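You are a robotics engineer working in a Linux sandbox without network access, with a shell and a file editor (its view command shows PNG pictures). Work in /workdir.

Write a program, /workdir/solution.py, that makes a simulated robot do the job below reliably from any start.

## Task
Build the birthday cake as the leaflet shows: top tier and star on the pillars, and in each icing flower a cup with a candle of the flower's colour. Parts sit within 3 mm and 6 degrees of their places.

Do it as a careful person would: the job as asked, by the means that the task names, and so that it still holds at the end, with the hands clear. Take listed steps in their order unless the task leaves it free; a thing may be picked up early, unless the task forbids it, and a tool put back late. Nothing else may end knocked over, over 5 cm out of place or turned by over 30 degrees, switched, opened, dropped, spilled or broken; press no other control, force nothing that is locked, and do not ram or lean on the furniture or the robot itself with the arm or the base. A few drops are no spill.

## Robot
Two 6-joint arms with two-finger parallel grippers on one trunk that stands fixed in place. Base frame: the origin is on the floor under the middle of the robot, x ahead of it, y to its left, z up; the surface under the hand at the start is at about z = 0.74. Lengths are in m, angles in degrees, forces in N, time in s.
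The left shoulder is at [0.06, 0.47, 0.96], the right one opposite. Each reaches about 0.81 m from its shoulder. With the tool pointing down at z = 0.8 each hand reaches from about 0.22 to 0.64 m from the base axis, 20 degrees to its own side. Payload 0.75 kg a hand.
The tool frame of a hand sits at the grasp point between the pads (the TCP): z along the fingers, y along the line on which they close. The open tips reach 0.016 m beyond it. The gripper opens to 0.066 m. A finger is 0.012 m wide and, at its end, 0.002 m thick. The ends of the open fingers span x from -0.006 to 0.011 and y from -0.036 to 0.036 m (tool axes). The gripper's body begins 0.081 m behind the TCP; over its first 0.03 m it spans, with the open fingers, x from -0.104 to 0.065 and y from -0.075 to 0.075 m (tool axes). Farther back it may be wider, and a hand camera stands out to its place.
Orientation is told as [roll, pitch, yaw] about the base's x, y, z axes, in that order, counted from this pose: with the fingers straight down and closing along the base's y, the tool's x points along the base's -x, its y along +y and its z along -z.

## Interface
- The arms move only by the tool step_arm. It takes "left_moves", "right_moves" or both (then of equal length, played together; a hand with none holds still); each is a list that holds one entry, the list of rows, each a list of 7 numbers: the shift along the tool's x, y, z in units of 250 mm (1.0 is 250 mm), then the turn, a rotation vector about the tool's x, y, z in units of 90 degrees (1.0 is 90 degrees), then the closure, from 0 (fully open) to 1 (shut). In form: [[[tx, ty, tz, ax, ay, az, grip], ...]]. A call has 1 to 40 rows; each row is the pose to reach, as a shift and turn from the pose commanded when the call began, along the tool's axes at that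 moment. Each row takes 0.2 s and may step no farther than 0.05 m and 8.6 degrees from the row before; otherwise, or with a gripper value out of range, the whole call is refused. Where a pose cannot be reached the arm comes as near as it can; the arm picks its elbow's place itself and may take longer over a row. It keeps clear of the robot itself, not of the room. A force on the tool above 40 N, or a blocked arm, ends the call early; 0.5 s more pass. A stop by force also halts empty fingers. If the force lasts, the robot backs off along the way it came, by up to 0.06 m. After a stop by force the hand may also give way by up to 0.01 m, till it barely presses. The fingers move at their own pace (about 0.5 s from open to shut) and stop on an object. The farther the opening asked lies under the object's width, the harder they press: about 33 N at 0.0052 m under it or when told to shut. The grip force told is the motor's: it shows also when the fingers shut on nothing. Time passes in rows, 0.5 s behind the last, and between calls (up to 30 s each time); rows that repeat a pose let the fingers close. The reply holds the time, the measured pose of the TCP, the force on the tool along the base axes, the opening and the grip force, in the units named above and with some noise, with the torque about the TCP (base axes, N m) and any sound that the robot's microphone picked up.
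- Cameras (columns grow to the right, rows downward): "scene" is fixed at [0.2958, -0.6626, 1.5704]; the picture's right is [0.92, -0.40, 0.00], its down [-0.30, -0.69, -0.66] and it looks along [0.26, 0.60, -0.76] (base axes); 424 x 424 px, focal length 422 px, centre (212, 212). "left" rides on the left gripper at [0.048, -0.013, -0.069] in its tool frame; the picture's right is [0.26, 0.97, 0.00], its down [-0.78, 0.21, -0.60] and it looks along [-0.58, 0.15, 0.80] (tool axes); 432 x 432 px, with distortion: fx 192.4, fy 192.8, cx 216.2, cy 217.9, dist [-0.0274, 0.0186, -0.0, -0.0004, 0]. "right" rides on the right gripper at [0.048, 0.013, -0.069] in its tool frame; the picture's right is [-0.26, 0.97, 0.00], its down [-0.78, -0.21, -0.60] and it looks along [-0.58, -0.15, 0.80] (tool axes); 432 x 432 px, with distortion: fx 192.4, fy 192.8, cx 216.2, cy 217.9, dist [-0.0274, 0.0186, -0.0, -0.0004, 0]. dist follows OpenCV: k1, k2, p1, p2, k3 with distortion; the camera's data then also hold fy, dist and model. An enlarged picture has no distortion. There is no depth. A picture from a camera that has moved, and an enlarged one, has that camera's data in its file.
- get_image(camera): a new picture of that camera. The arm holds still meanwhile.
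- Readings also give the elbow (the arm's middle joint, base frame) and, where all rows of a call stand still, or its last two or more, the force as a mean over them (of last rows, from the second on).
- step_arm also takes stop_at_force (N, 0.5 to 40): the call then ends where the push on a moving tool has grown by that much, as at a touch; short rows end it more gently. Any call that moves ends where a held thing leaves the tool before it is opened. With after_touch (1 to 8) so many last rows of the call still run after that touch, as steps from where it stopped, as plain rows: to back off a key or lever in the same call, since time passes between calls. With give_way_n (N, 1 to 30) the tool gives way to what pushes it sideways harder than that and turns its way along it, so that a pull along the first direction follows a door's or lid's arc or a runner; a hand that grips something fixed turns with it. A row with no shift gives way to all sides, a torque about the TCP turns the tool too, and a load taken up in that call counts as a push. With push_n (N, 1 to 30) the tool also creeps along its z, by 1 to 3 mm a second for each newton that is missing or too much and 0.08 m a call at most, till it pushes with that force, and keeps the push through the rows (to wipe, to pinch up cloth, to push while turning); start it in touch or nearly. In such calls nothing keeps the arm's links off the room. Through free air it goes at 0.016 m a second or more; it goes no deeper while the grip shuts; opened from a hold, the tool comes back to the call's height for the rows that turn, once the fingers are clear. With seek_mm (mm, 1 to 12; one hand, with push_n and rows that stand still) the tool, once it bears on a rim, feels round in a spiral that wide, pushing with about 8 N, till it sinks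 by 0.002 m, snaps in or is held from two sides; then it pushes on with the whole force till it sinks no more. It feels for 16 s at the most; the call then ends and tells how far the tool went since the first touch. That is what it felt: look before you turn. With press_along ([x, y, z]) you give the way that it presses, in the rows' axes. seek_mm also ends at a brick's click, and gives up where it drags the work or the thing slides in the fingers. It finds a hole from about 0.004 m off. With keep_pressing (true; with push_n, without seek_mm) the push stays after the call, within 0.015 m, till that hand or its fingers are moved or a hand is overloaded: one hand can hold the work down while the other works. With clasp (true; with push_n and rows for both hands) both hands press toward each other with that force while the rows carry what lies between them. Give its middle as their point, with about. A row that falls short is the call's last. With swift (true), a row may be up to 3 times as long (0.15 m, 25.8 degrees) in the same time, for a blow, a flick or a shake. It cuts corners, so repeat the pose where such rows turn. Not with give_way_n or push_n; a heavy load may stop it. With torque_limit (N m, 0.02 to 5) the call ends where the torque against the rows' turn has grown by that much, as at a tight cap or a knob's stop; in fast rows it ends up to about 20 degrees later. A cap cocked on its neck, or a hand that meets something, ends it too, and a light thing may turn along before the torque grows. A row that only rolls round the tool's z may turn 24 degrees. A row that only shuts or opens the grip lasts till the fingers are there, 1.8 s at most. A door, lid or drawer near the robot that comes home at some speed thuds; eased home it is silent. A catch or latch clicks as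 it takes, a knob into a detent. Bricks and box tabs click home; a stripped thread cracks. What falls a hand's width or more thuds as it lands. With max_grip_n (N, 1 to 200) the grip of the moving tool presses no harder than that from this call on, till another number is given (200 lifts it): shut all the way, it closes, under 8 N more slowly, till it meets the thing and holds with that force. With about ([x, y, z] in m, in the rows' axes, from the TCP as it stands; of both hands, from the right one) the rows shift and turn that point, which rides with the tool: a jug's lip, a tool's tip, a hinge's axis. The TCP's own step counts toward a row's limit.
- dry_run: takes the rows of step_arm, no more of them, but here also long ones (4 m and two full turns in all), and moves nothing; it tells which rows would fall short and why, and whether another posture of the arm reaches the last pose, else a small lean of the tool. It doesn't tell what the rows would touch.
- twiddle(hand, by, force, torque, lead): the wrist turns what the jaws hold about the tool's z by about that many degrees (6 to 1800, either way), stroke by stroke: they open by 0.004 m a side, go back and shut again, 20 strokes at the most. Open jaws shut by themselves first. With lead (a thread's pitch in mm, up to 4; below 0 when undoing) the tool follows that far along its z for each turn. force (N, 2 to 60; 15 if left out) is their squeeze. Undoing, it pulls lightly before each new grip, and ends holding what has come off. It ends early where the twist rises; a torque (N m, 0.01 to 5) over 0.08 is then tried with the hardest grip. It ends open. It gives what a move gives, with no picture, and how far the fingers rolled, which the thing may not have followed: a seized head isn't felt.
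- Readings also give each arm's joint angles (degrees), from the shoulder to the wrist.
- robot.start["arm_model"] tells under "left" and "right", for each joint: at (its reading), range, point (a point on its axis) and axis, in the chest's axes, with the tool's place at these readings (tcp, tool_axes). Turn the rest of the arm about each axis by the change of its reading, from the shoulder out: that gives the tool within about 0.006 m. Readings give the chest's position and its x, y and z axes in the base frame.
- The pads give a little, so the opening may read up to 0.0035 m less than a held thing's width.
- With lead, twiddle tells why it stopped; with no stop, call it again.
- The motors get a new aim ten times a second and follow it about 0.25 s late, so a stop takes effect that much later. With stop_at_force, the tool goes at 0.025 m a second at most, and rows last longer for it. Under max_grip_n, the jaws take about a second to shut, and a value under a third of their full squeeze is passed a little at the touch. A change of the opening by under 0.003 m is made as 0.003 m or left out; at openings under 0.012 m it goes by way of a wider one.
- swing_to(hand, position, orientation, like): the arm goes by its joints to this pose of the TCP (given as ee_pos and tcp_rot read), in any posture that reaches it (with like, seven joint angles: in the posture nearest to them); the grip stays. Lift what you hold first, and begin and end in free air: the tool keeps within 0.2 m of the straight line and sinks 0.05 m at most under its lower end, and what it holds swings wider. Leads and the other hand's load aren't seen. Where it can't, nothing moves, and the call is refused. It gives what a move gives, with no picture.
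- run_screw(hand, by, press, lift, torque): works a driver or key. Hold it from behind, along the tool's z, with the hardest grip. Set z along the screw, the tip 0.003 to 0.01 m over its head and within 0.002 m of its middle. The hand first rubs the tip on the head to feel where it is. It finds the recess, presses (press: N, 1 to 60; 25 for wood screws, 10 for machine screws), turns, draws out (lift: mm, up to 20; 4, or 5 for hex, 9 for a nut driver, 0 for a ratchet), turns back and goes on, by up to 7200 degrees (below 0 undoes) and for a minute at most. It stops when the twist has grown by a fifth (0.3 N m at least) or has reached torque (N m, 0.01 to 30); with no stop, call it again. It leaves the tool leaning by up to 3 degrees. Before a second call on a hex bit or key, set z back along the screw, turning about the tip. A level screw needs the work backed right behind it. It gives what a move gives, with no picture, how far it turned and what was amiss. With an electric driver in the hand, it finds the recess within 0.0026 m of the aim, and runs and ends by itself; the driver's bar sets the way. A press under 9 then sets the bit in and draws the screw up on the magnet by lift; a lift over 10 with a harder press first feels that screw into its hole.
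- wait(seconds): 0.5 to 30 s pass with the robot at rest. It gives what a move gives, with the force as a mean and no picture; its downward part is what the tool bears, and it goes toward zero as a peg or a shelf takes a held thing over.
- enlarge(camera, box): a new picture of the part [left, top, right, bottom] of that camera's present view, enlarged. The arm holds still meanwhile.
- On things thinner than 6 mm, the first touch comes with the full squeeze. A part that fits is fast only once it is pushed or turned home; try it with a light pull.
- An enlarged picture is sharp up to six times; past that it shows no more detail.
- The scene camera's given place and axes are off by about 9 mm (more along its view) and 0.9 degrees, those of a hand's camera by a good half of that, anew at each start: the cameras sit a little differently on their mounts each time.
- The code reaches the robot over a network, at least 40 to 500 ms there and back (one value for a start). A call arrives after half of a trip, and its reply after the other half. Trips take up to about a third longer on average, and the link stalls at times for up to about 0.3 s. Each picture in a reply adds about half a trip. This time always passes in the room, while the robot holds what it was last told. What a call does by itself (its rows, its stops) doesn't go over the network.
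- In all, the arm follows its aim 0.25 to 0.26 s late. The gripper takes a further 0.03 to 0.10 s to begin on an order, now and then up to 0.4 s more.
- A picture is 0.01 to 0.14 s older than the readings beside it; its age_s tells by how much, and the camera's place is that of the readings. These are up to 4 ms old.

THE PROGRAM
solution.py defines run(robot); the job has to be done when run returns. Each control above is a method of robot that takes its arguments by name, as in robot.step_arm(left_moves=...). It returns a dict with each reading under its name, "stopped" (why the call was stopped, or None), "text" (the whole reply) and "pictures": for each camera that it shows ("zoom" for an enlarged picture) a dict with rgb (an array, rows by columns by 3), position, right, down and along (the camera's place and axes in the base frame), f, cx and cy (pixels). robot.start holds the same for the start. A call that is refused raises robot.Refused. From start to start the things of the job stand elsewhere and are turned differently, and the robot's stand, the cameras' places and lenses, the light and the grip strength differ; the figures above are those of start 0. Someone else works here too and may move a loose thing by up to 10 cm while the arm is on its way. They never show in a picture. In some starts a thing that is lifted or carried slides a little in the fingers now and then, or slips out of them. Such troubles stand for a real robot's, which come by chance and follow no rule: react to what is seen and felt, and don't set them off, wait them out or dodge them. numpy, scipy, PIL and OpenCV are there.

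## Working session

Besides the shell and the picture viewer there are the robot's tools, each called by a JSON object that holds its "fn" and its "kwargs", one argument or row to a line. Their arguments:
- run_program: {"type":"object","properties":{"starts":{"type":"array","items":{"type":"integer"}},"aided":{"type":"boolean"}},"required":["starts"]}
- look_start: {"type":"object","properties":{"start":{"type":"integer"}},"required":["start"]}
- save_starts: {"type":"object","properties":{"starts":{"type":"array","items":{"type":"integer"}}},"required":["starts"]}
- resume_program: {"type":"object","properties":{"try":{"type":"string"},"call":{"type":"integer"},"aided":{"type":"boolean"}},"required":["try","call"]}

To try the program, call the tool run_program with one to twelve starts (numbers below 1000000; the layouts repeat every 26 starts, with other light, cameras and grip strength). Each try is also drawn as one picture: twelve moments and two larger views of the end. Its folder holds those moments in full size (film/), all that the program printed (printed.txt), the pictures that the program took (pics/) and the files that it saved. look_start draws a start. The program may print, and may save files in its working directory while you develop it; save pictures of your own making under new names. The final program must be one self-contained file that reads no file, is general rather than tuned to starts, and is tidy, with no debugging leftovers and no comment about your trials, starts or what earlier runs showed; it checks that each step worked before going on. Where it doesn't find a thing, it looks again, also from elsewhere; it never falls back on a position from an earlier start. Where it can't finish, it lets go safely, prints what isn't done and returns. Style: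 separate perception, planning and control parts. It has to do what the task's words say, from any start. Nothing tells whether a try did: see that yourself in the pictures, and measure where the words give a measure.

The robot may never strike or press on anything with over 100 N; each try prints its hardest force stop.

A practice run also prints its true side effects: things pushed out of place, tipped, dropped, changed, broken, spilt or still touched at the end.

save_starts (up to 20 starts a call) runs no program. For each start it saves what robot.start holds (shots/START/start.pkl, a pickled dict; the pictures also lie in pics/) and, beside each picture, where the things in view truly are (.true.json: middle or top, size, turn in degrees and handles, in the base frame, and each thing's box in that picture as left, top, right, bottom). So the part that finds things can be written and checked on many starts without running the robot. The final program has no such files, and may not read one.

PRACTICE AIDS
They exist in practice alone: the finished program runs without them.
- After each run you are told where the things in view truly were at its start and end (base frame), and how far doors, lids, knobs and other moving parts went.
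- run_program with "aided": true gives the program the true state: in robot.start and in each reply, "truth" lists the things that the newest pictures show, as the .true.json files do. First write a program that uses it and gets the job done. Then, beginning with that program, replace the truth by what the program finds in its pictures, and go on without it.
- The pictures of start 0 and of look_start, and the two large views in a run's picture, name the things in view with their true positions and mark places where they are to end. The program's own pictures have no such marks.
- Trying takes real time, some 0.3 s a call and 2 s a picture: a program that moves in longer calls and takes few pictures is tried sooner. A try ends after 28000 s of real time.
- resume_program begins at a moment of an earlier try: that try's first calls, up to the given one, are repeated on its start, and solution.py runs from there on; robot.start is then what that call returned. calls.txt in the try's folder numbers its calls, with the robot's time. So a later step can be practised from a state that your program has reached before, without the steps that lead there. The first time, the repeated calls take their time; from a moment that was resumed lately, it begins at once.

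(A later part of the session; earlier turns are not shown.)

```bash
cd /workdir; cat src/k_job.py src/a_geometry.py
```

```text
class Job:
    """Builds the cake move by move, and gets over setbacks."""

    STEPS, SETBACKS = 160, 45

    def __init__(self, robot):
        self.rig, self.world = Rig(robot), World()
        self.pilot = Pilot(self.rig, self.world)
        self.scout = Scout(self.pilot)
        self.handler = Handler(self.scout)
        self.setbacks, self.tries_with_load, self.surveys = 0, 0, 0
        self.cake_in_doubt, self.inspected = False, False

    def build(self):
        for _ in range(self.STEPS):
            self.pilot.site = None
            try:
                if self.setbacks > self.SETBACKS or not self.advance():
                    return
            except (Trouble, np.linalg.LinAlgError) as trouble:
                self.note(trouble)

    def note(self, trouble):
        print(f"Setback: {trouble}.")
        LOG('SETBACK', str(trouble))
        self.setbacks += 1
        self.cake_in_doubt |= isinstance(trouble, CakeMoved)
        if self.pilot.site is not None:
            self.world.failures.append(self.pilot.site)
        if isinstance(trouble, Lost):
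            self.world.loose = [part for part in self.world.loose if part is not trouble.part]
            self.world.lost.append(trouble.part)

    def advance(self):
        """Does the next thing that is due; returns False if there is none."""
        world, places = self.world, self.world.open_places()
        holder = next((arm for arm in self.rig.arms if arm.load), None)
        if world.cake_home is None:
            with self.pilot.keeping_high():
                self.scout.calibrate()
        elif self.cake_in_doubt:
            self.follow_cake(holder)
        elif holder:
            self.carry_out(self.way_on(holder, places))
        elif world.lost:
            with self.pilot.keeping_high():
                self.scout.search(world.lost.pop())
        elif places and not world.parts_for(places[0]):
            if self.surveys == len(SURVEY_DISTANCES):
                return False
            self.surveys += 1
            with self.pilot.keeping_high():
                self.scout.survey(SURVEY_DISTANCES[self.surveys - 1], fallen=self.surveys > 1)
            CHECKPOINT('surveyed')
        elif places:
            self.carry_out(self.plan(lambda planner: planner.next_move(places)))
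        elif length(world.cake.pose[:3, 3] - world.cake_home) > 0.02:
            self.carry_out(self.plan(lambda planner: planner.push(world.cake_home, 0.09)))
        elif not self.inspected:
            self.scout.inspect()
            self.inspected = True
        else:
            return False
        return True

    def plan(self, question):
        return easiest(self.rig.arms, self.world, question)

    def way_on(self, arm, places):
        """What to do with a part in a hand: put it in, pass it on, fetch the cake nearer, or lay it down."""
        part = arm.load
        places = [place for place in places if (place.name, place.colour) == (part.name, part.colour)]
        questions = [lambda planner: planner.onward(arm, places) or planner.handover(places, part),
                     lambda planner: planner.push(WITHIN_REACH, 0.06),
                     lambda planner: part.kind.rolls and planner.handover([], part)]
        self.tries_with_load += 1
        for question in questions if places and self.tries_with_load < (9 if part.kind.rolls else 5) else ():
            with contextlib.suppress(Trouble):
                return self.plan(question)
        return self.plan(lambda planner: planner.setting_down(arm))

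    def carry_out(self, move):
        CHECKPOINT('move')
        if isinstance(move, Push):
            LOG('PUSH', move.arm.hand, move.way / MM)
            return self.handler.push(move)
        LOG('TRANSFER', move.arm.hand, move.part.name, move.part.centre / MM, move.place or ('HAND' if move.sequel else 'LAY'), move.goal[:3, 3] / MM, float(move.cost), (move.part.kind.grips + move.part.kind.other_grips).index(move.grip))
        if not move.arm.load:
            self.tries_with_load = 0 if move.sequel else 1
            self.handler.take(move)
        if move.place:
            self.handler.put(move)
        elif move.sequel:
            self.handler.hand_over(move)
        else:
            self.handler.lay(move)

    def follow_cake(self, holder):
        """Finds a cake that someone else has moved; it may stay where they put it."""
        world, before = self.world, self.world.cake.pose[:3, 3].copy()
        self.cake_in_doubt = False
        if holder:
            self.pilot.go_home(holder)
        self.scout.locate_cake(self.rig.other(holder) if holder else self.pilot.nearest_arm(before))
        if length(world.cake.pose[:3, 3] - before) > 0.02:
            world.cake_home = world.cake.pose[:3, 3].copy()

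    def finish(self):
        """Lays down what is still held, takes the hands clear, and tells what is not done."""
        for arm in self.rig.arms:
            with contextlib.suppress(Trouble):
                if arm.load:
                    self.handler.lay(self.plan(lambda planner: planner.setting_down(arm)))
            with contextlib.suppress(Trouble):
                self.pilot.go_home(arm)
        undone = [str(place) for place in self.world.places if not place.part]
        if not undone and not self.inspected:
            undone.append("setting the cake back and looking it over")
        print(f"Not done: {', '.join(undone)}." if undone else "The cake is built.")


def run(robot):
    job = Job(robot)
    job.build()
    job.finish()
"""Builds the birthday cake of the leaflet with two arms and their hand cameras.

Sections: geometry, models of the things, perception, planning, control, the job.
Lengths are in metres and angles in radians; a pose is a 4 x 4 matrix.
"""
import contextlib
import functools
import itertools

import cv2
import numpy as np
from scipy.optimize import least_squares
from scipy.spatial.transform import Rotation

MM = 1e-3
DEG = np.pi / 180
X, Y, Z = np.eye(3)
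HANDS = ("left", "right")


class Trouble(Exception):
    """A step did not work; the caller may try it another way."""


# ======================================================================================
# Geometry
# ======================================================================================

def make_pose(rotation=np.eye(3), position=(0.0, 0.0, 0.0)):
    rotation, position = np.asarray(rotation), np.asarray(position)
    pose = np.zeros(np.broadcast_shapes(rotation.shape[:-2], position.shape[:-1]) + (4, 4))
    pose[..., :3, :3], pose[..., :3, 3], pose[..., 3, 3] = rotation, position, 1.0
    return pose


def shift(offset):
    return make_pose(position=offset)


def turn(axis, angle):
    """The pose turned by an angle (or by each of many) about a unit axis."""
    angle = np.asarray(angle, float)[..., None, None]
    cross = np.cross(np.eye(3), axis)
    return make_pose(np.eye(3) + np.sin(angle) * cross + (1 - np.cos(angle)) * (cross @ cross))


def twist(six):
    """The pose given by a shift and a rotation vector."""
    return make_pose(Rotation.from_rotvec(six[..., 3:]).as_matrix(), six[..., :3])


def inverse(pose):
    back = np.swapaxes(pose[..., :3, :3], -1, -2)
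    return make_pose(back, -(back @ pose[..., :3, 3:])[..., 0])


def apply(pose, points):
    """Points of a pose's frame in the outer frame; many poses give one set each."""
    points = np.asarray(points, float)
    if points.ndim == 1:
        return pose[..., :3, :3] @ points + pose[..., :3, 3]
    return points @ np.swapaxes(pose[..., :3, :3], -1, -2) + pose[..., None, :3, 3]


def difference(pose, base):
    """Shift and rotation vector, in the outer axes, that lead from base to pose."""
    spin = pose[..., :3, :3] @ np.swapaxes(base[..., :3, :3], -1, -2)
    return np.concatenate([pose[..., :3, 3] - base[..., :3, 3],
                           Rotation.from_matrix(spin).as_rotvec()], -1)


def nudged(pose, six, pivot=None):
    """The pose shifted, and turned about a pivot (its origin if none), in the outer axes."""
    pivot = pose[:3, 3] if pivot is None else pivot
    return shift(pivot) @ twist(np.asarray(six, float)) @ shift(-pivot) @ pose


def planar(x, y, z, yaw):
    return shift(np.stack(np.broadcast_arrays(x, y, z), -1)) @ turn(Z, yaw)


def yaw_of(pose):
    return np.arctan2(pose[..., 1, 0], pose[..., 0, 0])


def bearing(vector):
    return np.arctan2(vector[..., 1], vector[..., 0])


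def wrap(angle, period=2 * np.pi):
    return (angle + period / 2) % period - period / 2


def length(vector):
    return np.linalg.norm(vector, axis=-1)


def unit(vector):
    return vector / np.maximum(length(vector), 1e-12)[..., None]


def lean_of(pose):
    """Angle between a pose's z axis and the vertical."""
    return np.arccos(np.clip(pose[..., 2, 2], -1, 1))


def first_answer(answers):
    """The first of the answers that is not empty, or None."""
    return next(filter(None, answers), None)


def combinations(*ranges):
    """Every combination of the given values, as one flat array for each."""
    return [a.ravel() for a in np.meshgrid(*ranges, indexing="ij")]


TOOL_DOWN = make_pose(np.diag([-1.0, 1.0, -1.0]))


def tool_attitude(heading, tilt, spin=0.0):
    """The tool pointing down, tilted towards a heading, then spun about its own axis."""
    return turn(Z, heading) @ turn(Y, -np.asarray(tilt)) @ TOOL_DOWN @ turn(Z, spin)


class Kinematics:
    """One arm: its nominal chain, and the errors by which the true arm differs from it."""

    UPPER_ARM = np.array([0.05955, 0.0, 0.3])
    FOREARM, WRIST_TO_TCP = 0.3, 0.1998
    LOW = np.array([-170, -95, 20, -150, 12, -170]) * DEG
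    HIGH = np.array([170, 69, 170, 150, 122, 170]) * DEG
    # Expected size of the errors: joint offsets, pose of the arm's base, pose of the camera.
    SPREAD = np.r_[[2 * DEG] * 6, [3 * MM] * 3, [0.4 * DEG] * 3, [3.5 * MM] * 3, [0.5 * DEG] * 3]

    def __init__(self, hand):
        side = 1 if hand == "left" else -1
        self.signs = np.array([-side, 1, 1, -side, 1, -side])
        self.shoulder = np.array([0.06, 0.47 * side, 0.96])
        axes = [[0.2555 * side, -0.7756, -0.5773], [0.9668, 0.2048 * side, 0.1527 * side],
                [0.0, -0.5971, 0.8021]]
        self.mount = make_pose(Rotation.from_matrix(axes).as_matrix(),
                               [0.0478, -0.0127 * side, -0.0694])
        self.errors = np.zeros(18)

    def links(self, q):
        """Nominal elbow point, wrist point and tool pose at joint readings q."""
        q = np.moveaxis(np.asarray(q), -1, 0)
        elbow = shift(self.shoulder) @ turn(Z, q[0]) @ turn(Y, q[1]) @ shift(self.UPPER_ARM)
        wrist = elbow @ turn(Y, q[2]) @ shift(self.FOREARM * Z)
        tool = wrist @ turn(Z, q[3]) @ turn(Y, q[4]) @ turn(Z, q[5]) @ shift(self.WRIST_TO_TCP * Z)
        return elbow[..., :3, 3], wrist[..., :3, 3], tool

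    def nominal(self, q):
        return self.links(q)[2]

    def nominal_joints(self, tool):
        """Joint readings for nominal tool poses; NaN beyond the arm's length."""
        wrist = apply(tool, -self.WRIST_TO_TCP * Z) - self.shoulder
        upper, offset = length(self.UPPER_ARM), np.arctan2(self.UPPER_ARM[0], self.UPPER_ARM[2])
        cosine = (length(wrist) ** 2 - upper ** 2 - self.FOREARM ** 2) / (2 * upper * self.FOREARM)
        bend = np.arccos(np.where(np.abs(cosine) <= 1, cosine, np.nan))
        pitch = (np.arctan2(length(wrist[..., :2]), wrist[..., 2])
                 - np.arctan2(self.FOREARM * np.sin(bend), upper + self.FOREARM * np.cos(bend)))
        rest = turn(Y, -pitch - bend) @ turn(Z, -bearing(wrist)) @ tool
        return np.stack([bearing(wrist), pitch - offset, bend + offset, bearing(rest[..., :3, 2]),
                         lean_of(rest), np.arctan2(rest[..., 2, 1], -rest[..., 2, 0])], -1)

    def base(self):
        return shift(self.shoulder) @ twist(self.errors[6:12]) @ shift(-self.shoulder)

    def tool(self, q):
        """True tool pose at joint readings q."""
        return self.base() @ self.nominal(q + self.errors[:6])

    def eye(self):
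        """True pose of the camera in the tool frame."""
        return self.mount @ twist(self.errors[12:])

    def joints(self, tool):
        """Joint readings that give true tool poses; NaN outside the working ranges."""
        q = self.nominal_joints(inverse(self.base()) @ tool) - self.errors[:6]
        return np.where(self.allows(q)[..., None], q, np.nan)

    def allows(self, q):
        housing_at_forearm = (q[..., 4] > 98 * DEG) & (np.abs(q[..., 5]) > 105 * DEG)
        return ((q >= self.LOW) & (q <= self.HIGH)).all(-1) & ~housing_at_forearm

    def friction(self, q):
        """Lower and upper edge of the band in which each joint rests beside its aim."""
        elbow, wrist, tool = self.links(q)
        outward, forearm = apply(turn(Z, q[..., 0]), X), unit(wrist - elbow)
        weight = ((7.4 * (elbow - self.shoulder) + 12.3 * (wrist - self.shoulder)) * outward).sum(-1)
        per_weight = np.multiply.outer(weight, [0, 1, 0, 0, 0, 0])
        roll = np.multiply.outer(np.cross(forearm, tool[..., :3, 2])[..., 2], [0, 0, 0, -0.4, 0, 0])
        middle = np.array([0, 0.17, 0.28, 0, 0.03, 0]) + 0.17 * per_weight + roll
        half = np.array([0.13, 0.25, 0.45, 0.17, 0.25, 0.2]) + 0.12 * per_weight
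        return np.stack([middle - half, middle + half]) * DEG

    def read(self, angles, tool):
        """Joints from a reading: the told angles, sharpened by the told pose of the tool."""
        q = np.radians(np.array(angles)[[0, 1, 3, 4, 5, 6]]) * self.signs
        around = self.nominal(q + np.vstack([np.zeros(6), np.eye(6) * 1e-5]))
        scale = np.repeat([1 / 0.08e-3, 1 / 0.6e-3], 3)
        system = np.vstack([(difference(around[1:], around[0]) / 1e-5 * scale).T, np.eye(6) / 0.6e-3])
        wanted = np.r_[difference(tool, around[0]) * scale, np.zeros(6)]
        return q + np.linalg.lstsq(system, wanted, rcond=None)[0]
```

```bash
cd /workdir; cat src/b_models.py
```

```text
# ======================================================================================
# Models of the things (dimensions are written in millimetres)
# ======================================================================================

TABLE_Z, BOARD_TOP, CAKE_TOP = 0.74, 0.76, 0.822
FOIL_RADIUS, FOIL_TOP = 0.105, 0.752
FLOWER_COLOURS = ("pink", "blue", "yellow") * 2
FLOWERS = apply(turn(Z, np.arange(6) * 60 * DEG), 66 * MM * X)
PILLAR_HOLES = np.array([[26, 26, 0], [-26, 26, 0], [-26, -26, 0], [26, -26, 0]]) * MM


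class Section:
    """Signed distance to a plane polygon, from a table."""

    def __init__(self, polygon):
        self.cell = max(0.1 * MM, np.ptp(polygon, axis=0).max() / 700)
        self.low, self.high = polygon.min(0) - 15 * MM, polygon.max(0) + 15 * MM
        mask = np.zeros(((self.high - self.low) / self.cell).astype(int)[::-1] + 2, np.uint8)
        cv2.fillPoly(mask, [np.rint((polygon - self.low) / self.cell).astype(np.int32)], 1)
        outside, inside = (cv2.distanceTransform(m, cv2.DIST_L2, 5) for m in (1 - mask, mask))
        self.table = (outside - np.maximum(inside - 1, 0)) * self.cell

    def __call__(self, a, b):
        a_in, b_in = np.clip(a, self.low[0], self.high[0]), np.clip(b, self.low[1], self.high[1])
        cells = [((v - low) / self.cell + 0.5).astype(int) for v, low in zip((a_in, b_in), self.low)]
        return self.table[cells[1], cells[0]] + np.hypot(a - a_in, b - b_in)


def sampled(curve, spacing):
    """Evenly spaced points of a polyline, with its direction at each."""
    run = np.r_[0, np.cumsum(length(np.diff(curve, axis=0)))]
    count = max(1, int(round(run[-1] / spacing)))
    at = (np.arange(count) + 0.5) * run[-1] / count
    piece = np.searchsorted(run, at) - 1
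    along = unit(curve[piece + 1] - curve[piece])
    return curve[piece] + along * (at - run[piece])[:, None], along


def circle(radius, centre=(0.0, 0.0, 0.0)):
    return apply(turn(Z, np.linspace(0, 2 * np.pi, 73)), radius * X) + centre


def rosette(lobes, distance, radius, phase=0.0):
    """Closed outline of a ring of overlapping discs."""
    angle = np.linspace(0, 2 * np.pi, lobes * 12 + 1)
    off = wrap(angle, 2 * np.pi / lobes)
    reach = distance * np.cos(off) + np.sqrt(radius ** 2 - (distance * np.sin(off)) ** 2)
    return apply(turn(Z, angle + phase), X) * reach[:, None]


class Lathe:
    """A solid of revolution about z. Profile rows: radius, height, and 1 where an edge shows."""

    def __init__(self, profile):
        self.profile = np.array(profile, float)[:, :2] * MM
        self.curves = [circle(r, z * Z) for (r, z), row in zip(self.profile, profile) if row[2]]
        self.section = Section(np.vstack([self.profile, self.profile[::-1] * [-1, 1]]))
        self.corners = np.vstack([circle(r, z * Z)[::3] for r, z in self.profile])

    def distance(self, points):
        return self.section(np.hypot(points[..., 0], points[..., 1]), points[..., 2])

    def outlines(self, eye):
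        """The lines along which the curved faces turn away from an eye."""
        lines = []
        for (r0, z0), (r1, z1) in zip(self.profile, self.profile[1:]):
            if z1 - z0 > 1.5 * MM:
                cosine = (r0 + (r1 - r0) * (eye[2] - z0) / (z1 - z0)) / (length(eye[:2]) + 1e-9)
                if abs(cosine) < 0.9:
                    for angle in bearing(eye) + np.arccos(cosine) * np.array([-1, 1]):
                        out = np.array([np.cos(angle), np.sin(angle), 0])
                        lines.append(np.array([r0 * out + z0 * Z, r1 * out + z1 * Z]))
        return lines


class Prism:
    """A polygon in the xy plane of a frame, drawn out along its z from low to high."""

    def __init__(self, polygon, low, high, frame=np.eye(4)):
        polygon, self.low, self.high = np.array(polygon, float) * MM, low * MM, high * MM
        self.section, self.inward = Section(polygon), inverse(frame)
        ring = np.c_[np.vstack([polygon, polygon[:1]]), np.zeros(len(polygon) + 1)]
        faces = [apply(frame, ring + z * Z) for z in (self.low, self.high)]
        self.curves = faces + ([np.array(p) for p in zip(*faces)][1:] if len(polygon) < 12 else [])
        self.corners = np.vstack(faces)

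    def distance(self, points):
        p = apply(self.inward, points)
        across = self.section(p[..., 0], p[..., 1])
        along = np.maximum(self.low - p[..., 2], p[..., 2] - self.high)
        return (np.hypot(np.maximum(across, 0), np.maximum(along, 0))
                + np.minimum(np.maximum(across, along), 0))

    def outlines(self, eye):
        return []


class Shape:
    """Solids that make up a thing, and the curves that show on it as edges in a picture."""

    def __init__(self, solids, spacing, marks=(), marks_only=False):
        self.solids, self.spacing, self.marks_only = solids, spacing * MM, marks_only
        curves = list(marks) + [c for s in solids for c in s.curves if not marks_only]
        self.fixed_edges = [sampled(c, self.spacing) for c in curves]
        self.corners = np.vstack([s.corners for s in solids])
        self.centre = (self.corners.min(0) + self.corners.max(0)) / 2
        self.radius = length(self.corners - self.centre).max()

    def distance(self, points):
        return np.min([s.distance(points) for s in self.solids], axis=0)

    def core(self):
        """Balls that fill the shape along its z axis: their centres and radii."""
        low, high = self.corners[:, 2].min(), self.corners[:, 2].max()
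        centres = np.outer(np.linspace(low, high, int((high - low) / 0.008) + 2), Z)
        return centres, np.maximum(-self.distance(centres), 0)

    def edges(self, eye):
        """Points on the edges and their directions, for an eye given in the shape's frame."""
        lines = [] if self.marks_only else [l for s in self.solids for l in s.outlines(eye)]
        edges = self.fixed_edges + [sampled(l, self.spacing / 1.5) for l in lines]
        return np.vstack([e[0] for e in edges]), np.vstack([e[1] for e in edges])


UPRIGHT = turn(X, np.pi / 2)    # a prism's polygon in the xz plane

# A part's origin is the point of its axis that comes to lie on the surface that bears it.
CAKE = Shape(
    [Lathe([(0, -82, 0), (105, -82, 0), (105, -70, 0), (92, -70, 0), (92, -35, 0), (87, -33, 0),
            (87, 4, 0), (81, 4, 0), (79, 0, 0), (0, 0, 0)])], 2.0,
    [rosette(6, 7.4 * MM, 5.5 * MM) + f for f in FLOWERS] + [circle(2.3 * MM, f) for f in FLOWERS]
    + [circle(4.2 * MM, h) for h in PILLAR_HOLES], marks_only=True)
ICING = Shape([Lathe([(0, -82, 0), (96, -82, 0), (96, -33, 0), (91, -31, 0), (91, 6, 0), (0, 6, 0)])], 2.0)
PILLAR = Shape([Lathe([
    (0, -36, 0), (1.5, -36, 0), (3.8, -30, 0), (3.8, 0, 0), (10, 0, 1), (10, 3, 1), (7, 6, 1), (7, 44, 0),
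    (9, 47, 0), (9, 50, 1), (3.5, 50, 1), (3.5, 54, 0), (2, 57, 1), (0, 57, 0)])], 1.5)
CUP = Shape([Lathe([
    (0, -15.6, 0), (0.7, -15.4, 1), (2, -12, 0), (2, 0, 0), (6, 0, 1), (7, 1, 0), (7, 12, 0), (8, 14.5, 0),
    (8, 15, 1), (5.8, 15, 1), (3.3, 12.5, 1), (3.3, 3, 0), (0, 3, 0)])], 1.0)
CANDLE = Shape([Lathe([
    (0, 0, 0), (3, 0, 1), (3, 56, 0), (1, 60, 1), (0.4, 60, 0), (0.4, 65, 0), (0, 65, 0)])], 1.2)
PLATE = Shape(
    [Prism(rosette(16, 34.5, 14.5)[:-1, :2], 0, 3.5),
     Lathe([(0, 3.5, 0), (6, 3.5, 1), (6, 24.5, 0), (3.5, 28.5, 1), (0, 28.5, 0)])], 2.0,
    [circle(4.5 * MM, h + 3.5 * MM * Z) for h in PILLAR_HOLES])
TIER = Shape([Lathe([
    (0, 0, 0), (29, 0, 0), (29.3, 2.2, 1), (29.3, 12, 1), (29, 12, 0), (29, 46, 1), (28.3, 46, 0), (28.6, 47.2, 0),
    (28, 48.5, 0), (26.3, 49.2, 0), (24.6, 48.5, 0), (24, 47.2, 0), (24.3, 46, 0), (2.3, 46, 1), (2.3, 30, 0),
    (0, 30, 0)])], 2.0)
STAR = Shape(
    [Prism([(r * np.sin(k * np.pi / 5), 27 + r * np.cos(k * np.pi / 5))
            for k, r in enumerate([19.7, 8.6] * 5)], -2.5, 2.5, UPRIGHT),
     Lathe([(0, -15, 0), (1, -15, 0), (2, -11, 0), (2, 19, 0), (0, 19, 0)])], 1.2)
BOARD = Shape([Prism([(-110, -140), (110, -140), (110, 140), (-110, 140)], -20, 0)], 5.0)
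LEAFLET = Shape([Prism([(-96.5, 0), (96.5, 0), (0, 265)], -210, 210, UPRIGHT)], 8.0)


class Finger:
    """A tapered finger in the tool frame, with its pad in the plane y = 0 and its back at +y."""

    HEIGHTS = np.array([-71, -45, -30, -20, 0, 16]) * MM
    X_LOW = np.array([-23, -27, -20, -15.5, -6.5, 0]) * MM
    X_HIGH = np.array([23, 29, 21, 18.5, 12.5, 8.5]) * MM
    THICKNESS = np.array([32, 28, 22, 17.5, 8, 2]) * MM
    curves = ()

    def __init__(self):
        heights = np.r_[16:-9:-3, -13:-72:-5] * MM
        self.corners = np.vstack([self.section(z) for z in heights])

    def section(self, z):
        """Points round the finger at a height."""
        low, high, thickness = self.limits(z)
        faces = [[x, y, z] for x in np.linspace(low, high, 4 if z > -0.02 else 7) for y in (0, thickness)]
        flanks = [[x, y, z] for x in (low, high) for y in np.linspace(0, thickness, int(thickness / 0.008) + 2)[1:-1]]
        return np.array(faces + flanks)

    def limits(self, z):
        return [np.interp(z, self.HEIGHTS, v) for v in (self.X_LOW, self.X_HIGH, self.THICKNESS)]

    def distance(self, points):
        x, y, z = np.moveaxis(points, -1, 0)
        low, high, thickness = self.limits(z)
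        bevel = 0.45 * (x - self.X_HIGH[-1]) - 0.9 * y
        return np.max([low - x, x - high, -y, y - thickness, bevel,
                       z - self.HEIGHTS[-1], self.HEIGHTS[0] - z], axis=0)


class Box:
    curves = ()

    def __init__(self, *spans):
        self.low, self.high = np.array(spans, float).T * MM
        rulers = [np.linspace(a, b, min(12, int((b - a) / 0.016) + 2)) for a, b in zip(self.low, self.high)]
        points = np.stack(combinations(*rulers), -1)
        self.corners = points[self.distance(points) > -1e-6]

    def distance(self, points):
        beyond = np.maximum(self.low - points, points - self.high)
        return length(np.maximum(beyond, 0)) + np.minimum(beyond.max(-1), 0)


FINGER = Shape([Finger()], 1.0)
PALM = Shape([Box((-23, 23), (-76, 76), (-97, -71)), Box((23, 66), (-26, 26), (-93, -66)),
              Box((-40, 13), (-62, 62), (-132, -97)), Box((-105, -50), (-32, 32), (-137, -95)),
              Box((-38, 38), (-38, 38), (-230, -132))], 1.0)
LINK = Shape([Box((-45, 45), (-45, 45), (-30, 330))], 1.0)
STAND = Shape([Box((-300, 171), (-640, 640), (770, 833))]
              + [Box((-10, 192), span, (831, 853)) for span in ((380, 560), (-560, -380))]
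              + [Box((-10, 130), span, (838, 1000)) for span in ((400, 540), (-540, -400))], 1.0)
TABLE = Shape([Box((100, 1500), (-1200, 1200), (440, 740))], 1.0)
LOW_THINGS = Shape([Box((170, 1200), (-800, 800), (700, 860))], 1.0)    # room for all but the leaflet
BACKDROP = Shape([Box((130, 730), (-800, 800), (700, 1030))], 1.0)      # for that, behind the cake
MIRROR = np.diag([1.0, -1.0, 1.0, 1.0])


class Thing:
    """Something in the room: a shape at a pose."""

    def __init__(self, name, shape, pose):
        self.name, self.shape, self.pose = name, shape, pose

    @property
    def centre(self):
        return apply(self.pose, self.shape.centre)


ROBOT_BODY = Thing("stand", STAND, np.eye(4))


def clearance(things, points, limit=0.03):
    """Distance from each point to the nearest of the things, up to a limit; negative inside."""
    flat = points.reshape(-1, 3)
    nearest = np.full(len(flat), limit)
    low, high = flat.min(0, initial=np.inf) - limit, flat.max(0, initial=-np.inf) + limit
    for thing in things:
        centre, radius = thing.centre, thing.shape.radius
        if (centre + radius < low).any() or (centre - radius > high).any():
            continue
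        near = np.flatnonzero(np.abs(flat[:, 2] - centre[2]) < radius + limit)
        near = near[np.abs(flat[near, 1] - centre[1]) < radius + limit]
        near = near[np.abs(flat[near, 0] - centre[0]) < radius + limit]
        if len(near):
            local = apply(np.linalg.inv(thing.pose), flat[near])
            nearest[near] = np.minimum(nearest[near], thing.shape.distance(local))
    return nearest.reshape(points.shape[:-1])


def resting(height, lean=0):
    """A part's pose over the point of a surface on which it rests."""
    return shift(height * MM * Z) @ turn(Y, lean * DEG)


FULL_OPENING = 0.066
PAD_X = 4 * MM    # the middle of the pads, beside the TCP
PADS = np.array([PAD_X, 0, 10 * MM])
SIDES = np.arange(0, 360, 10) * DEG


def finger_poses(tool, opening):
    return [tool @ side @ shift(Y * opening / 2) for side in (np.eye(4), MIRROR)]


class Grip:
    """A way to hold a part: tool poses in its frame, and the widths shut on it and open round it."""

    def __init__(self, shape, poses, width, opening, cost=0.0, sides=SIDES):
        self.shape, self.poses, self.cost, self.sides = shape, poses, cost, sides
        self.width, self.opening = width * MM, opening * MM

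    def is_met_at(self, opening, leeway=0.0):
        """Whether shut fingers at an opening hold the part; the pads give a little."""
        least = max(self.width * (1 - leeway) - 4 * MM, 0.7 * MM)
        return least < opening < self.width * (1 + leeway) + 1.5 * MM

    def grasps(self):
        """The poses at which the pads close on the part (rows), from each of its sides (columns)."""
        fits = np.ones(len(self.poses), bool)
        for fingers in finger_poses(self.poses, self.width + 0.9 * MM):
            fits &= self.shape.distance(apply(fingers, FINGER.corners)).min(-1) > 0
            fits &= FINGER.distance(apply(np.linalg.inv(fingers), self.shape.corners)).min(-1) > 0
        return turn(Z, self.sides) @ self.poses[fits, None]


def across(*holds):
    """Tool poses that close across a part's axis; a hold is a height on it and a reach along the fingers."""
    attitudes = tool_attitude(0.0, np.arange(-180, 180, 5) * DEG)
    return np.concatenate([shift(height * MM * Z) @ attitudes @ shift(-PAD_X * X - reach * MM * Z)
                           for height, reach in holds])


def endwise(height, off_axis):
    """Tool poses that close along a part's axis, at a height and some way off the axis."""
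    swing, spin = combinations(np.arange(-60, 61, 15) * DEG, [np.pi / 2, -np.pi / 2])
    return (shift(MM * (height * Z + off_axis * X)) @ tool_attitude(np.pi + swing, np.pi / 2, spin)
            @ shift(-PAD_X * X - 13 * MM * Z))


class Kind:
    """A sort of part: its shape and look, how it is held, and how it rests."""

    def __init__(self, shape, depth, look, in_hole, stances, grips, other_grips=(), symmetry=0, squeeze=200):
        self.shape, self.look, self.squeeze = shape, look, squeeze    # look: a colour, and points of it
        self.depth = depth * MM                                       # how far it is in when it sits
        self.rise = self.depth + 0.02                                 # how high the hand comes and goes
        self.middle = shape.corners[:, 2].max() / 2 * Z               # of what shows when it sits
        self.tip = shape.corners[:, 2].min() * Z                      # what goes in first
        self.in_hole, self.stances = in_hole, stances                 # in a board's hole; on a surface
        self.grips = [Grip(shape, *grip) for grip in grips]
        self.other_grips = [Grip(shape, *grip) for grip in other_grips]    # only to lay it elsewhere
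        self.symmetry = symmetry                                      # equal turns; 0 for a round part
        self.rolls = shape in (PILLAR, CANDLE)                        # far, once it is laid down

    @property
    def watched(self):
        """Points over the seated part's pose that a second camera should see while it is put in."""
        if self.in_hole is None:
            return np.array([self.shape.centre + (self.rise + 0.3 * self.shape.radius) * Z])
        return on_axis(5, 15, 30) + self.depth * Z + self.tip


def on_axis(*heights):
    return np.outer(heights, Z) * MM


KINDS = {
    "pillar": Kind(
        PILLAR, 36, ("white speck", on_axis(3, 25, 47, 50)), resting(19), [resting(10, 91)],
        [(across((22, 9), (30, 9)), 14, 26)], [(across((-14, 12)), 7.6, 16, 0.5), (across((42, 13)), 14, 26, 0.3)]),
    "cup": Kind(
        CUP, 15, ("white speck", on_axis(3, 8, 13)), resting(0), [resting(7, 86), resting(15, 180)],
        [(across((8, 12), (9, 13.5)), 16, 24)],
        [(across((-8, 12), (-8, 13.5)), 4, 12, 0.4), (endwise(7.5, 5.5), 15, 23, 0.5),
         (endwise(7.5, 7.5), 15, 23, 1.0), (endwise(7.5, 9), 15, 23, 2.0)]),
    "plate": Kind(
        PLATE, 7, ("white", circle(43 * MM, 4 * MM * Z)[:-1:6]), None, [resting(0)],
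        [(across((16, 9)), 12, 20)], symmetry=4),
    "tier": Kind(
        TIER, 25, ("mint", circle(20 * MM, 46 * MM * Z)[:-1:9]), None, [resting(0), resting(29.3, 90)],
        [(across((30, 4)), 58, 66)], squeeze=4),
    "star": Kind(
        STAR, 15, ("gold speck", on_axis(22, 27, 33)), resting(-2), [shift(2.5 * MM * Z) @ UPRIGHT],
        [(across((27, 8)), 5, 13, 0.0, SIDES[::18]),
         (turn(Z, np.pi / 2) @ across((33, 10), (33, 14.5)), 37.5, 46, 0.6, SIDES[::18])], symmetry=2),
    "candle": Kind(
        CANDLE, 12, ("{} speck", on_axis(22, 29, 36, 44, 53)), resting(-17), [resting(3, 90)],
        [(across((38, 9), (46, 9)), 6, 14), (across((32, 11), (50, 14)), 6, 14, 0.4)],
        [(across((24, 13), (51, 13)), 6, 14)]),
}


class Part(Thing):
    def __init__(self, name, pose, colour=None):
        super().__init__(name, KINDS[name].shape, pose)
        self.kind, self.colour, self.was_laid = KINDS[name], colour, False


class Place:
    """Where a part belongs, in the cake's frame, and the place of the part that takes it up."""

    def __init__(self, name, position, colour=None, support=None):
        self.name, self.kind, self.colour, self.support = name, KINDS[name], colour, support
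        self.local, self.part = shift(position), None

    def __str__(self):
        return f"{self.colour} {self.name}" if self.colour else self.name


class World:
    """What is known of the table: the cake with its places, the fixtures and the loose parts."""

    def __init__(self):
        self.cake, self.cake_home = Thing("cake", CAKE, None), None
        self.table = Thing("table", TABLE, np.eye(4))
        self.fixtures = [ROBOT_BODY]
        self.loose, self.lost = [], []
        self.failures = []    # tool poses at which some work has failed
        self.unseen = []      # room that may hold unknown things
        cups = [Place("cup", flower) for flower in FLOWERS]
        plate = Place("plate", 50 * MM * Z)
        tier = Place("tier", 53.5 * MM * Z, support=plate)
        candles = [Place("candle", flower + 3 * MM * Z, colour, cup)
                   for flower, colour, cup in zip(FLOWERS, FLOWER_COLOURS, cups)]
        self.steps = [    # the leaflet's steps, in its order
            [Place("pillar", hole) for hole in PILLAR_HOLES], cups, [plate], [tier],
            [Place("star", 99.5 * MM * Z, support=tier)], candles[0::3], candles[1::3], candles[2::3]]
        self.places = [place for step in self.steps for place in step]

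    def move_cake(self, pose):
        for part in self.seated():
            part.pose = pose @ inverse(self.cake.pose) @ part.pose
        self.cake.pose = pose

    def seat(self, place):
        """Where a part belongs now: over the axis of the part that takes it up, if there is one."""
        pose = self.cake.pose @ place.local
        if place.support and place.support.part:
            mouth = place.local[2, 3] - place.support.local[2, 3] + place.kind.depth
            pose[:2, 3] = apply(place.support.part.pose, mouth * Z)[:2]
        return pose

    def is_seated(self, place):
        """Whether a place's part lies within what the task allows, with a margin."""
        pose, symmetry = place.part.pose, place.kind.symmetry
        off = difference(pose, self.seat(place))[:3]
        twisted = wrap(yaw_of(pose) - yaw_of(self.cake.pose), 2 * np.pi / symmetry) if symmetry else 0.0
        LOG('sits', off / MM, float(lean_of(pose) / DEG), float(twisted / DEG))
        return length(off) < 2.5 * MM and max(lean_of(pose), abs(twisted)) < 5.5 * DEG

    def vacate(self, place):
        """Empties a place; a part that its part bore counts as lost."""
        for above in self.places:
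            if above.support is place and above.part:
                self.lost.append(above.part)
                self.vacate(above)
        place.part = None

    def open_places(self):
        """The empty places of the first step that is not finished."""
        return first_answer([place for place in step if not place.part] for step in self.steps) or []

    def around(self, without=(), cake=None):
        """Everything that may be in the way, with the cake and its parts at another pose if given."""
        change = np.eye(4) if cake is None else cake @ inverse(self.cake.pose)
        moved = [self.cake] + self.seated() if cake is not None else []
        return [Thing(thing.name, thing.shape, change @ thing.pose) if thing in moved else thing
                for thing in [self.table] + self.things() if thing not in without]

    def seated(self):
        return [place.part for place in self.places if place.part]

    def named(self, *names):
        return [thing for thing in self.things() if thing.name in names]

    def parts_for(self, place):
        return [part for part in self.loose if (part.name, part.colour) == (place.name, place.colour)]

    def missing(self, place):
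        """How many of the parts that belong in places like this one are not known."""
        alike = [p for p in self.places if (p.name, p.colour) == (place.name, place.colour)]
        return sum(p.part is None for p in alike) - len(self.parts_for(place))

    def things(self):
        cake = [] if self.cake.pose is None else [self.cake]
        return self.fixtures + cake + self.seated() + self.loose
```

```bash
cd /workdir; cat src/f_planning.py; cat dev/shim.py
```

```text
# ======================================================================================
# Planning: room for the arm, ways through the air, viewpoints and grasps
# ======================================================================================

def hand_things(tool, opening):
    return [Thing("palm", PALM, tool)] + [Thing("finger", FINGER, pose) for pose in finger_poses(tool, opening)]


def arm_things(arm, q=None, opening=None):
    """An arm as things that are in the way of others: as it is, or empty at a posture and opening."""
    load = [arm.load] if arm.load and q is None else []
    q, opening = (arm.q, arm.opening) if q is None else (q, opening)
    elbow, wrist, _ = arm.kinematics.links(q + arm.kinematics.errors[:6])
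    things = hand_things(arm.kinematics.tool(q), opening)
    for start, end in ((arm.kinematics.shoulder, elbow), (elbow, wrist)):
        along = turn(Z, bearing(end - start)) @ turn(Y, np.arccos(unit(end - start)[2]))
        things.append(Thing("link", LINK, shift(start) @ along))
    return things + load


def letting_go(arm, tool):
    """An arm as things, where it opens at a tool pose to let go of what it holds."""
    return arm_things(arm, arm.postures(tool), arm.grip.opening)


def hand_room(tools, obstacles, opening, limit, stride=1, load=()):
    """Free space round a hand beyond its safety margins, at each of many poses; load: points that it holds."""
    fingers = np.vstack([*(apply(pose, FINGER.corners) for pose in finger_poses(np.eye(4), opening)), *load])
    points = apply(tools, np.vstack([fingers, PALM.corners])[::stride])
    margins = np.r_[np.interp(fingers[:, 2], [-0.04, 0], [3 * MM, 1 * MM]), [7 * MM] * len(PALM.corners)]
    spare = (clearance(obstacles, points, limit + 7 * MM) - margins[::stride]).min(-1)
    slender = [thing for thing in obstacles if thing.name in ("pillar", "star", "candle")]
    if slender:    # these may reach in between the hand's points
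        centres = apply(inverse(tools), np.vstack([apply(thing.pose, thing.shape.core[0]) for thing in slender]))
        radii = np.concatenate([thing.shape.core[1] for thing in slender])
        hand = hand_things(np.eye(4), opening)
        for members, margin in ((hand[:1], 7 * MM), (hand[1:], 3 * MM)):
            spare = np.minimum(spare, (clearance(members, centres, limit + 0.015) - radii).min(-1) - margin)
    return np.minimum(spare, limit)


def room(arm, q, obstacles, opening=None, limit=0.02, stride=1):
    """Free space round the arm beyond its safety margins, at each of many joint readings.

    The hand is taken as it is, or empty at a given opening. A stride over 1 makes it a quick look.
    """
    q = np.atleast_2d(q)
    load = apply(arm.hold, arm.load.shape.edges(X)[0][::3]) if arm.load and opening is None else ()
    spare = hand_room(arm.kinematics.tool(q), obstacles, opening or arm.opening, limit, stride, load)
    told = arm.kinematics.nominal(q)    # the robot keeps clear of itself by its own reckoning
    if ROBOT_BODY in obstacles and told[:, 0, 3].min() < 0.36:
        spare = np.minimum(spare, hand_room(told, [ROBOT_BODY], opening or arm.opening, limit, 2 * stride + 1))
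    elbow, wrist, _ = arm.kinematics.links(q + arm.kinematics.errors[:6])
    forearm = elbow[:, None] + (wrist - elbow)[:, None] * np.linspace(0, 1, 7)[:, None]
    return np.minimum(spare, clearance(obstacles, forearm, limit + 0.055).min(1) - 0.055)


def travel_time(q, other):
    """A measure of the way between two postures."""
    return length((q - other) * [0.5, 0.5, 0.35, 0.2, 0.25, 0.15])


class NoWay(Trouble):
    """An arm cannot get where it should."""


def way_out(arm, q, obstacles):
    """Postures, a short step apart, in which the hand gets ever farther from what is near it."""
    directions = unit(np.stack(combinations((0, -1, 1), (0, -1, 1), (0, 1)), -1)[1:])
    way = [q]
    for step in (0.008, 0.012, 0.016, 0.02, 0.03, 0.03, 0.03):
        onward = arm.kinematics.joints(shift(step * directions) @ arm.kinematics.tool(way[-1]))
        choices = np.vstack([way[-1], onward[np.isfinite(onward[:, 0])]])
        best = room(arm, choices, obstacles, limit=0.05).argmax()
        if best == 0:
            break
        way.append(choices[best])
    return way


def detours(arm, ends, obstacles):
    """Postures by which a way between two others may lead round obstacles."""
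    kinematics, ways = arm.kinematics, [way_out(arm, q, obstacles) for q in ends]
    postures = [arm.home] + ways[0][1:] + ways[1][1:]
    for q, (up, back) in itertools.product((ways[0][-1], ways[1][-1], np.mean(ends, axis=0)),
                                           ((0.04, 0), (0.08, 0.02), (0.14, 0.06), (0.1, 0.14))):
        retreat = up * Z - back * apply(turn(Z, q[0]), X)
        postures.append(kinematics.joints(shift(retreat) @ kinematics.tool(q)))
    postures += [np.r_[arm.home[:3], q[3:]] for q in ends] + [np.r_[q[0], arm.home[1:]] for q in ends]
    return [q for q in postures if np.isfinite(q).all()]


def route(arm, goal, obstacles, margin=0.015):
    """Postures through which the arm gets to a goal, moving evenly by its joints.

    Near an end that has less room than the margin, the way needs only to gain room steadily.
    """
    kinematics, ends = arm.kinematics, np.array([arm.q, goal])
    if room(arm, goal, obstacles) < -6 * MM:
        raise NoWay(f"no room for the {arm.hand} arm")
    pinching = [thing for thing in obstacles if room(arm, arm.q, [thing]) < -3 * MM]
    groups = [[thing for thing in obstacles if thing not in pinching]] + [[thing] for thing in pinching]
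    spare_at_ends = [room(arm, ends, group) for group in groups]

    def is_free(a, b):
        q = np.linspace(a, b, int(travel_time(a, b) / 0.012) + 2)
        from_ends = length(kinematics.tool(q)[:, None, :3, 3] - kinematics.tool(ends)[:, :3, 3])
        needed = [np.minimum((spare - 2 * MM + 0.15 * from_ends).min(1), margin) for spare in spare_at_ends]
        return (kinematics.allows(q) | (from_ends[:, 0] < 0.15)).all() and all(
            (room(arm, q[first::4], group) >= least[first::4]).all()
            for first in range(min(4, len(q))) for group, least in zip(groups, needed))

    if is_free(*ends):
        return [goal]
    nodes = [*ends, *detours(arm, ends, obstacles)]
    reached, offers = set(), [(0.0, 0, [])]
    while offers:
        offers.sort(key=lambda offer: -offer[0] - 1.5 * travel_time(nodes[offer[1]], goal))
        cost, node, way = offers.pop()
        if node in reached or (way and not is_free(nodes[way[-1]], nodes[node])):
            continue
        if node == 1:
            return [nodes[n] for n in way[1:]] + [goal]
        reached.add(node)
        offers += [(cost + 0.03 + travel_time(nodes[node], q), n, way + [node])
                   for n, q in enumerate(nodes) if n not in reached]
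    raise NoWay(f"no free way for the {arm.hand} arm")


def viewpoints(arm, target, distances, off_axis=8 * DEG):
    """Postures from which the camera has a point in view beyond the fingertips, and its places."""
    kinematics = arm.kinematics
    heading, tilt, spin, distance = combinations(
        np.arange(0, 360, 20) * DEG, np.array([5, 20, 35, 50, 65]) * DEG,
        np.arange(0, 360, 45) * DEG, distances)
    attitude = tool_attitude(heading, tilt, spin)
    eye = kinematics.eye()[:3, 3]
    sight = Z * np.cos(off_axis) - unit(eye * [1, 1, 0]) * np.sin(off_axis)
    eyes = target - apply(attitude, sight) * distance[:, None]
    q = kinematics.joints(shift(eyes - apply(attitude, eye)) @ attitude)
    good = np.isfinite(q[:, 0]) & (q[:, 2] > 30 * DEG) & (q[:, 4] > 22 * DEG)
    return q[good], eyes[good]


def first_with_room(arm, q, cost, obstacles, margin=0.015):
    """The indices of the postures that have room, the cheapest first."""
    order = np.argsort(cost)[:np.isfinite(cost).sum()]
    for batch in np.array_split(order, len(order) // 16 + 1):
        if len(batch):
            yield from batch[room(arm, q[batch], obstacles) >= margin]


def good_viewpoints(arm, points, distances, steepness, obstacles, scenery, other_eyes=()):
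    """Near postures from which points show at a slope, and not as they do from other eyes; the best first."""
    target = points.mean(0)
    q, eyes = viewpoints(arm, target, distances)
    sights = unit(eyes - target)
    rays = points[:, None] + unit(eyes[:, None] - points)[:, :, None] * np.geomspace(0.004, 0.13, 16)[:, None]
    hidden = (clearance(scenery, rays, 0.002).min(2) < 0.001).mean(1)
    cost = travel_time(q, arm.q) + 4 * hidden + 2 * np.maximum(0, np.abs(sights[:, 2] - steepness) - 0.1)
    cost += 3 * (length(eyes - target) - min(distances))
    for eye in other_eyes:
        cost += 4 * np.maximum(0, np.abs(sights @ unit(eye - target)) - 0.5)
    return (q[index] for index in first_with_room(arm, q, cost, obstacles))


def covering_viewpoints(arm, middle, spread, distances, obstacles, count):
    """Viewpoints that between them show a square of the table steeply and from several sides."""
    points = middle + offset_grid(spread, spread / 5)
    q = np.vstack([viewpoints(arm, target, distances, 22 * DEG)[0]
                   for target in middle + offset_grid(spread / 2, spread / 2)])
    cameras = arm.kinematics.tool(q) @ arm.kinematics.eye()
    eyes, (across, down, depth) = cameras[:, :3, 3], np.moveaxis(apply(inverse(cameras), points), -1, 0)
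    sights = eyes[:, None] - points
    worth = unit(sights)[..., 2] ** 3 * np.minimum(max(distances) / length(sights), 1)
    worth *= (np.abs(across) < depth) & (down > -depth) & (down < -0.15 * depth)
    need, fresh, chosen = np.ones(len(points)), np.ones(len(q)), []
    for _ in range(count):
        best = next(first_with_room(arm, q, -fresh * (worth @ need), obstacles), None)
        if best is not None:
            chosen.append(q[best])
            need *= 1 - 0.6 * worth[best]
            fresh *= 1 - np.exp(-(length(eyes - eyes[best]) / (0.35 * min(distances))) ** 2)
    return short_tour(arm.q, chosen)


def short_tour(start, postures):
    tour, postures = [start], list(postures)
    while postures:
        tour.append(postures.pop(int(np.argmin(travel_time(np.array(postures), tour[-1])))))
    return tour[1:]


def varied_viewpoints(arm, target, obstacles, count):
    """Viewpoints in postures that differ as much as possible."""
    q, eyes = viewpoints(arm, target, (0.19, 0.26), 16 * DEG)
    steep = unit(eyes - target)[:, 2] > 0.6
    chosen = [arm.q]
    for _ in range(count):
        apart = length((q[:, None] - np.array(chosen)) * [2, 2, 1.5, 1, 1.5, 0.5]).min(1)
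        best = next(first_with_room(arm, q, np.where(steep, -apart, np.inf), obstacles), None)
        if best is not None:
            chosen.append(q[best])
    return short_tour(arm.q, chosen[1:])


# ---- dev shim
import pickle,time,traceback,io,sys
np.set_printoptions(precision=3,suppress=True,linewidth=200)
class Rec:
    def __init__(s,robot): s.r=robot; s.start=robot.start; s.Refused=robot.Refused; s.log=[]; s.n=0; s.truth=list(robot.start.get('truth',[])); s.t=0; s.real=0; s.marks=[]
    def __getattr__(s,name):
        def f(**k):
            t=time.time()
            try: r=getattr(s.r,name)(**k)
            except s.Refused as e: s.log.append(dict(name=name,args=k,refused=str(e))); raise
            s.real+=time.time()-t; s.t=r.get('t',s.t)
            if r.get('pictures'): s.n+=1
            if r.get('truth'): s.truth=r['truth']
            small={**r,'pictures':{c:{**p,'rgb':s.n} for c,p in r.get('pictures',{}).items()}}
            if r.get('stopped') or 'sound' in r.get('text','') or 'hear' in r.get('text',''): print('   !',len(s.log)+1,name,r.get('stopped'),[l for l in r['text'].split('\n') if 'left_' not in l and 'right_' not in l and 'chest' not in l][1:])
            s.log.append(dict(name=name,args=k,reply=small,dt=time.time()-t)); return r
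        return f
_NAMED={id(v):k for k,v in list(globals().items()) if isinstance(v,Shape)}; _NAMED.update({id(v):'KINDS:'+k for k,v in KINDS.items()})
class _P(pickle.Pickler):
    def persistent_id(s,o):
        if id(o) in _NAMED: return _NAMED[id(o)]
        if isinstance(o,np.ndarray) and o.shape==(432,432,3): return 'BLANK'
        if isinstance(o,type) and globals().get(o.__name__) is o: return o.__name__
        if type(o).__name__ in('Rec','Replay'): return 'REC'
class _U(pickle.Unpickler):
    def persistent_load(s,k): return np.zeros((432,432,3),np.uint8) if k=='BLANK' else KINDS[k[6:]] if k.startswith('KINDS:') else globals().get(k,STAND)
def dumps(o): b=io.BytesIO(); _P(b).dump(o); return b.getvalue()
def loads(b): return _U(io.BytesIO(b)).load()
REC=None
def mark(tag,o=None): REC.marks.append((len(REC.log),tag,dumps(o)))
def dev(main):
    def run(robot):
        global REC
        REC=Rec(robot); t=time.time(); c=time.process_time(); out=sys.stdout; sys.stdout=buf=io.StringIO()
        try: main(REC)
        except Exception: print(traceback.format_exc()[-1500:])
        sys.stdout=out; open('full.txt','w').write(buf.getvalue()); print(''.join(l for l in buf.getvalue().splitlines(True) if l.startswith(('#','   !','Traceback')) or 'Error' in l)[-700:])
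        print(f'calls {len(REC.log)} pics {REC.n} sim {REC.t:.0f} real {time.time()-t:.0f} in calls {REC.real:.0f}')
        pickle.dump(dict(start={**robot.start,'pictures':{c:{**p,'rgb':0} for c,p in robot.start.get('pictures',{}).items()}},log=REC.log,marks=REC.marks),open('rec.pkl','wb'))
    return run
def resumed(robot,d,tag,index=0):
    r=pickle.load(open(f'/workdir/runs/{d}/rec.pkl','rb')); job=loads([m for m in r['marks'] if m[1]==tag][index][2]); job.rig.robot=robot
    setjob(job); return job,r
def alltruth(r):
    out=[]
    for l in [r['start']]+[l.get('reply',{}) for l in r['log']]:
        for t in l.get('truth',[]) or []:
            if not any(o['name']==t['name'] and np.linalg.norm(np.subtract(o['centre'],t['centre']))<.004 for o in out): out.append(t)
    return out
def truthframe(job,T):
    c=[t for t in T if 'iced' in t['name']][0]; P=job.world.cake.pose; yaw=yaw_of(P)+wrap(c['yaw']*DEG-yaw_of(P),np.pi)
    return P@inverse(planar(*c['centre'][:2],CAKE_TOP,yaw))
def slim(v):
    import copy
    w=copy.copy(v); w.rgb=w.smooth=None; return w
def LOG(tag,*a,extra=()):
    if REC is None: return
    out=[]
    for x in a:
        if isinstance(x,View): mark('view',(tag,slim(x),[Thing(t.name,t.shape,t.pose) for t in JOB.world.things()+list(extra)+[r.load for r in JOB.rig.arms if r.load]]))
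        elif isinstance(x,Guess): out.append(f'[{x.score:.2f}/{x.seen:.0f}]')
        elif isinstance(x,np.ndarray) and x.shape==(6,) and not tag.startswith('down'): out.append(' '.join(f'{v:.1f}' for v in x[:3]/MM)+' / '+' '.join(f'{v:.1f}' for v in x[3:]/DEG)+';')
        elif isinstance(x,np.ndarray): out.append(' '.join(f'{v:.1f}' for v in x.ravel())+';')
        elif isinstance(x,float): out.append(f'{x:.4g}' if abs(x)<.1 else f'{x:.2f}')
        else: out.append(str(x))
    if tag.startswith('  '): print(tag.strip()[0]+':',*out,end=' ')
    elif out: print(len(REC.log),tag,*out)
def setjob(j):
    global JOB; JOB=j
_picture=Rig.picture
def _pic(self,*a,**k):
    v=_picture(self,*a,**k); v.n=REC.n; return v
Rig.picture=_pic
def CHECKPOINT(tag):
    if REC is not None: mark(tag,JOB); print(f'@{len(REC.log)}',end=' ')
```

```bash
cd /workdir; for d in runs/033_start*; do echo -n "$d: "; grep -o "PUSH [a-z]* [-0-9. ]*" $d/full.txt | awk '{printf "%s(%d,%d) ", substr($2,1,1), $3, $4}'; echo; done; grep -n "def doubt" -A14 src/c_fitting.py; cat dev/t57.py | head -40
```

```text
runs/033_start46: r(-46,38) l(-52,-30) l(-52,-30) r(-52,30) r(90,0) r(28,10) 
runs/033_start47: 
runs/033_start48: l(-38,-46) r(-46,38) l(-38,-32) r(84,30) r(28,10) 
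runs/033_start49: 
runs/033_start50: r(-38,32) 
runs/033_start51: 
runs/033_start59: r(-25,43) l(-20,-56) r(-38,46) l(-32,-38) r(-38,32) l(-8,-5) r(88,-15) r(78,-13) 
runs/033_start61: r(-15,26) r(-10,17) r(-5,8) l(-20,-56) r(-38,46) r(-23,19) l(-38,-46) r(-46,38) r(-5,8) r(88,-15) r(90,0) 
runs/033_start70: r(-34,20) r(-18,6) r(-9,3) r(37,-13) 
runs/033_start71: 
runs/033_start79: l(-46,-38) l(-30,-25) r(-17,10) l(77,45) 
runs/033_start83: l(20,-34) r(-20,34) 
134:    def doubt(self, point):
135-        """How far the fit leaves a point of the thing undetermined sideways."""
136-        lever = np.c_[np.eye(3), -np.cross(np.eye(3), self.thing.pose[:3, :3] @ (point - self.pivot))][:2]
137-        return np.sqrt(np.linalg.eigvalsh(lever @ np.linalg.inv(self.information + self.stiffness) @ lever.T).max())
138-
139-
140-def refine(guesses, views, scenery, tolerance=1.2 * MM, drift=0.05 * DEG):
141-    """Moves the guessed things until their edges lie on the edges of the pictures.
142-
143-    The camera of each station may turn by about the drift (one for all, or one each); the poses
144-    that the cameras settle at are returned. A guess then holds the share of its visible edge
145-    points that were met (score), their number (seen) and what they tell.
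146-    """
147-    stations = list({view.station: None for view in views})
148-    first, size = 6 * len(guesses), 6 * len(guesses) + 3 * len(stations)
from lib import *
import re
# pushes: height error along the way, cake's true motion
for d in sorted(glob.glob('/workdir/runs/03[0-9]_*')):
    if not os.path.exists(d+'/rec.pkl'): continue
    L=open(d+'/full.txt').read().split('\n')
    for i,l in enumerate(L):
        m=re.search(r'(\d+) PUSH (\w+) (\S+) (\S+)',l)
        if m:
            nxt=' '.join(L[i+1:i+3]); D=[tuple(map(float,x)) for x in re.findall(r'd: (\S+) (\S+) (\S+); (\S+)',nxt.split('cake')[0])]
            way=np.array([float(m[3]),float(m[4])]); u=unit(way); P=[x for x in D if True]
            k=next((j for j,x in enumerate(D) if length(np.array(x[:2]))>8),len(D)); P=D[k:]
            c=re.search(r'cake \S+ \S+ (\S+) (\S+) \S+ / \S+ \S+ (\S+);',nxt)
            print(os.path.basename(d)[:3],d.split('start')[1],m[1],m[2][0],'way',way.round(),'z',' '.join(f'{x[2]:.0f}' for x in P),'| side',f'{max([abs(x[0]*u[1]-x[1]*u[0]) for x in P],default=0):.0f}','| cake',c and c.groups())
```

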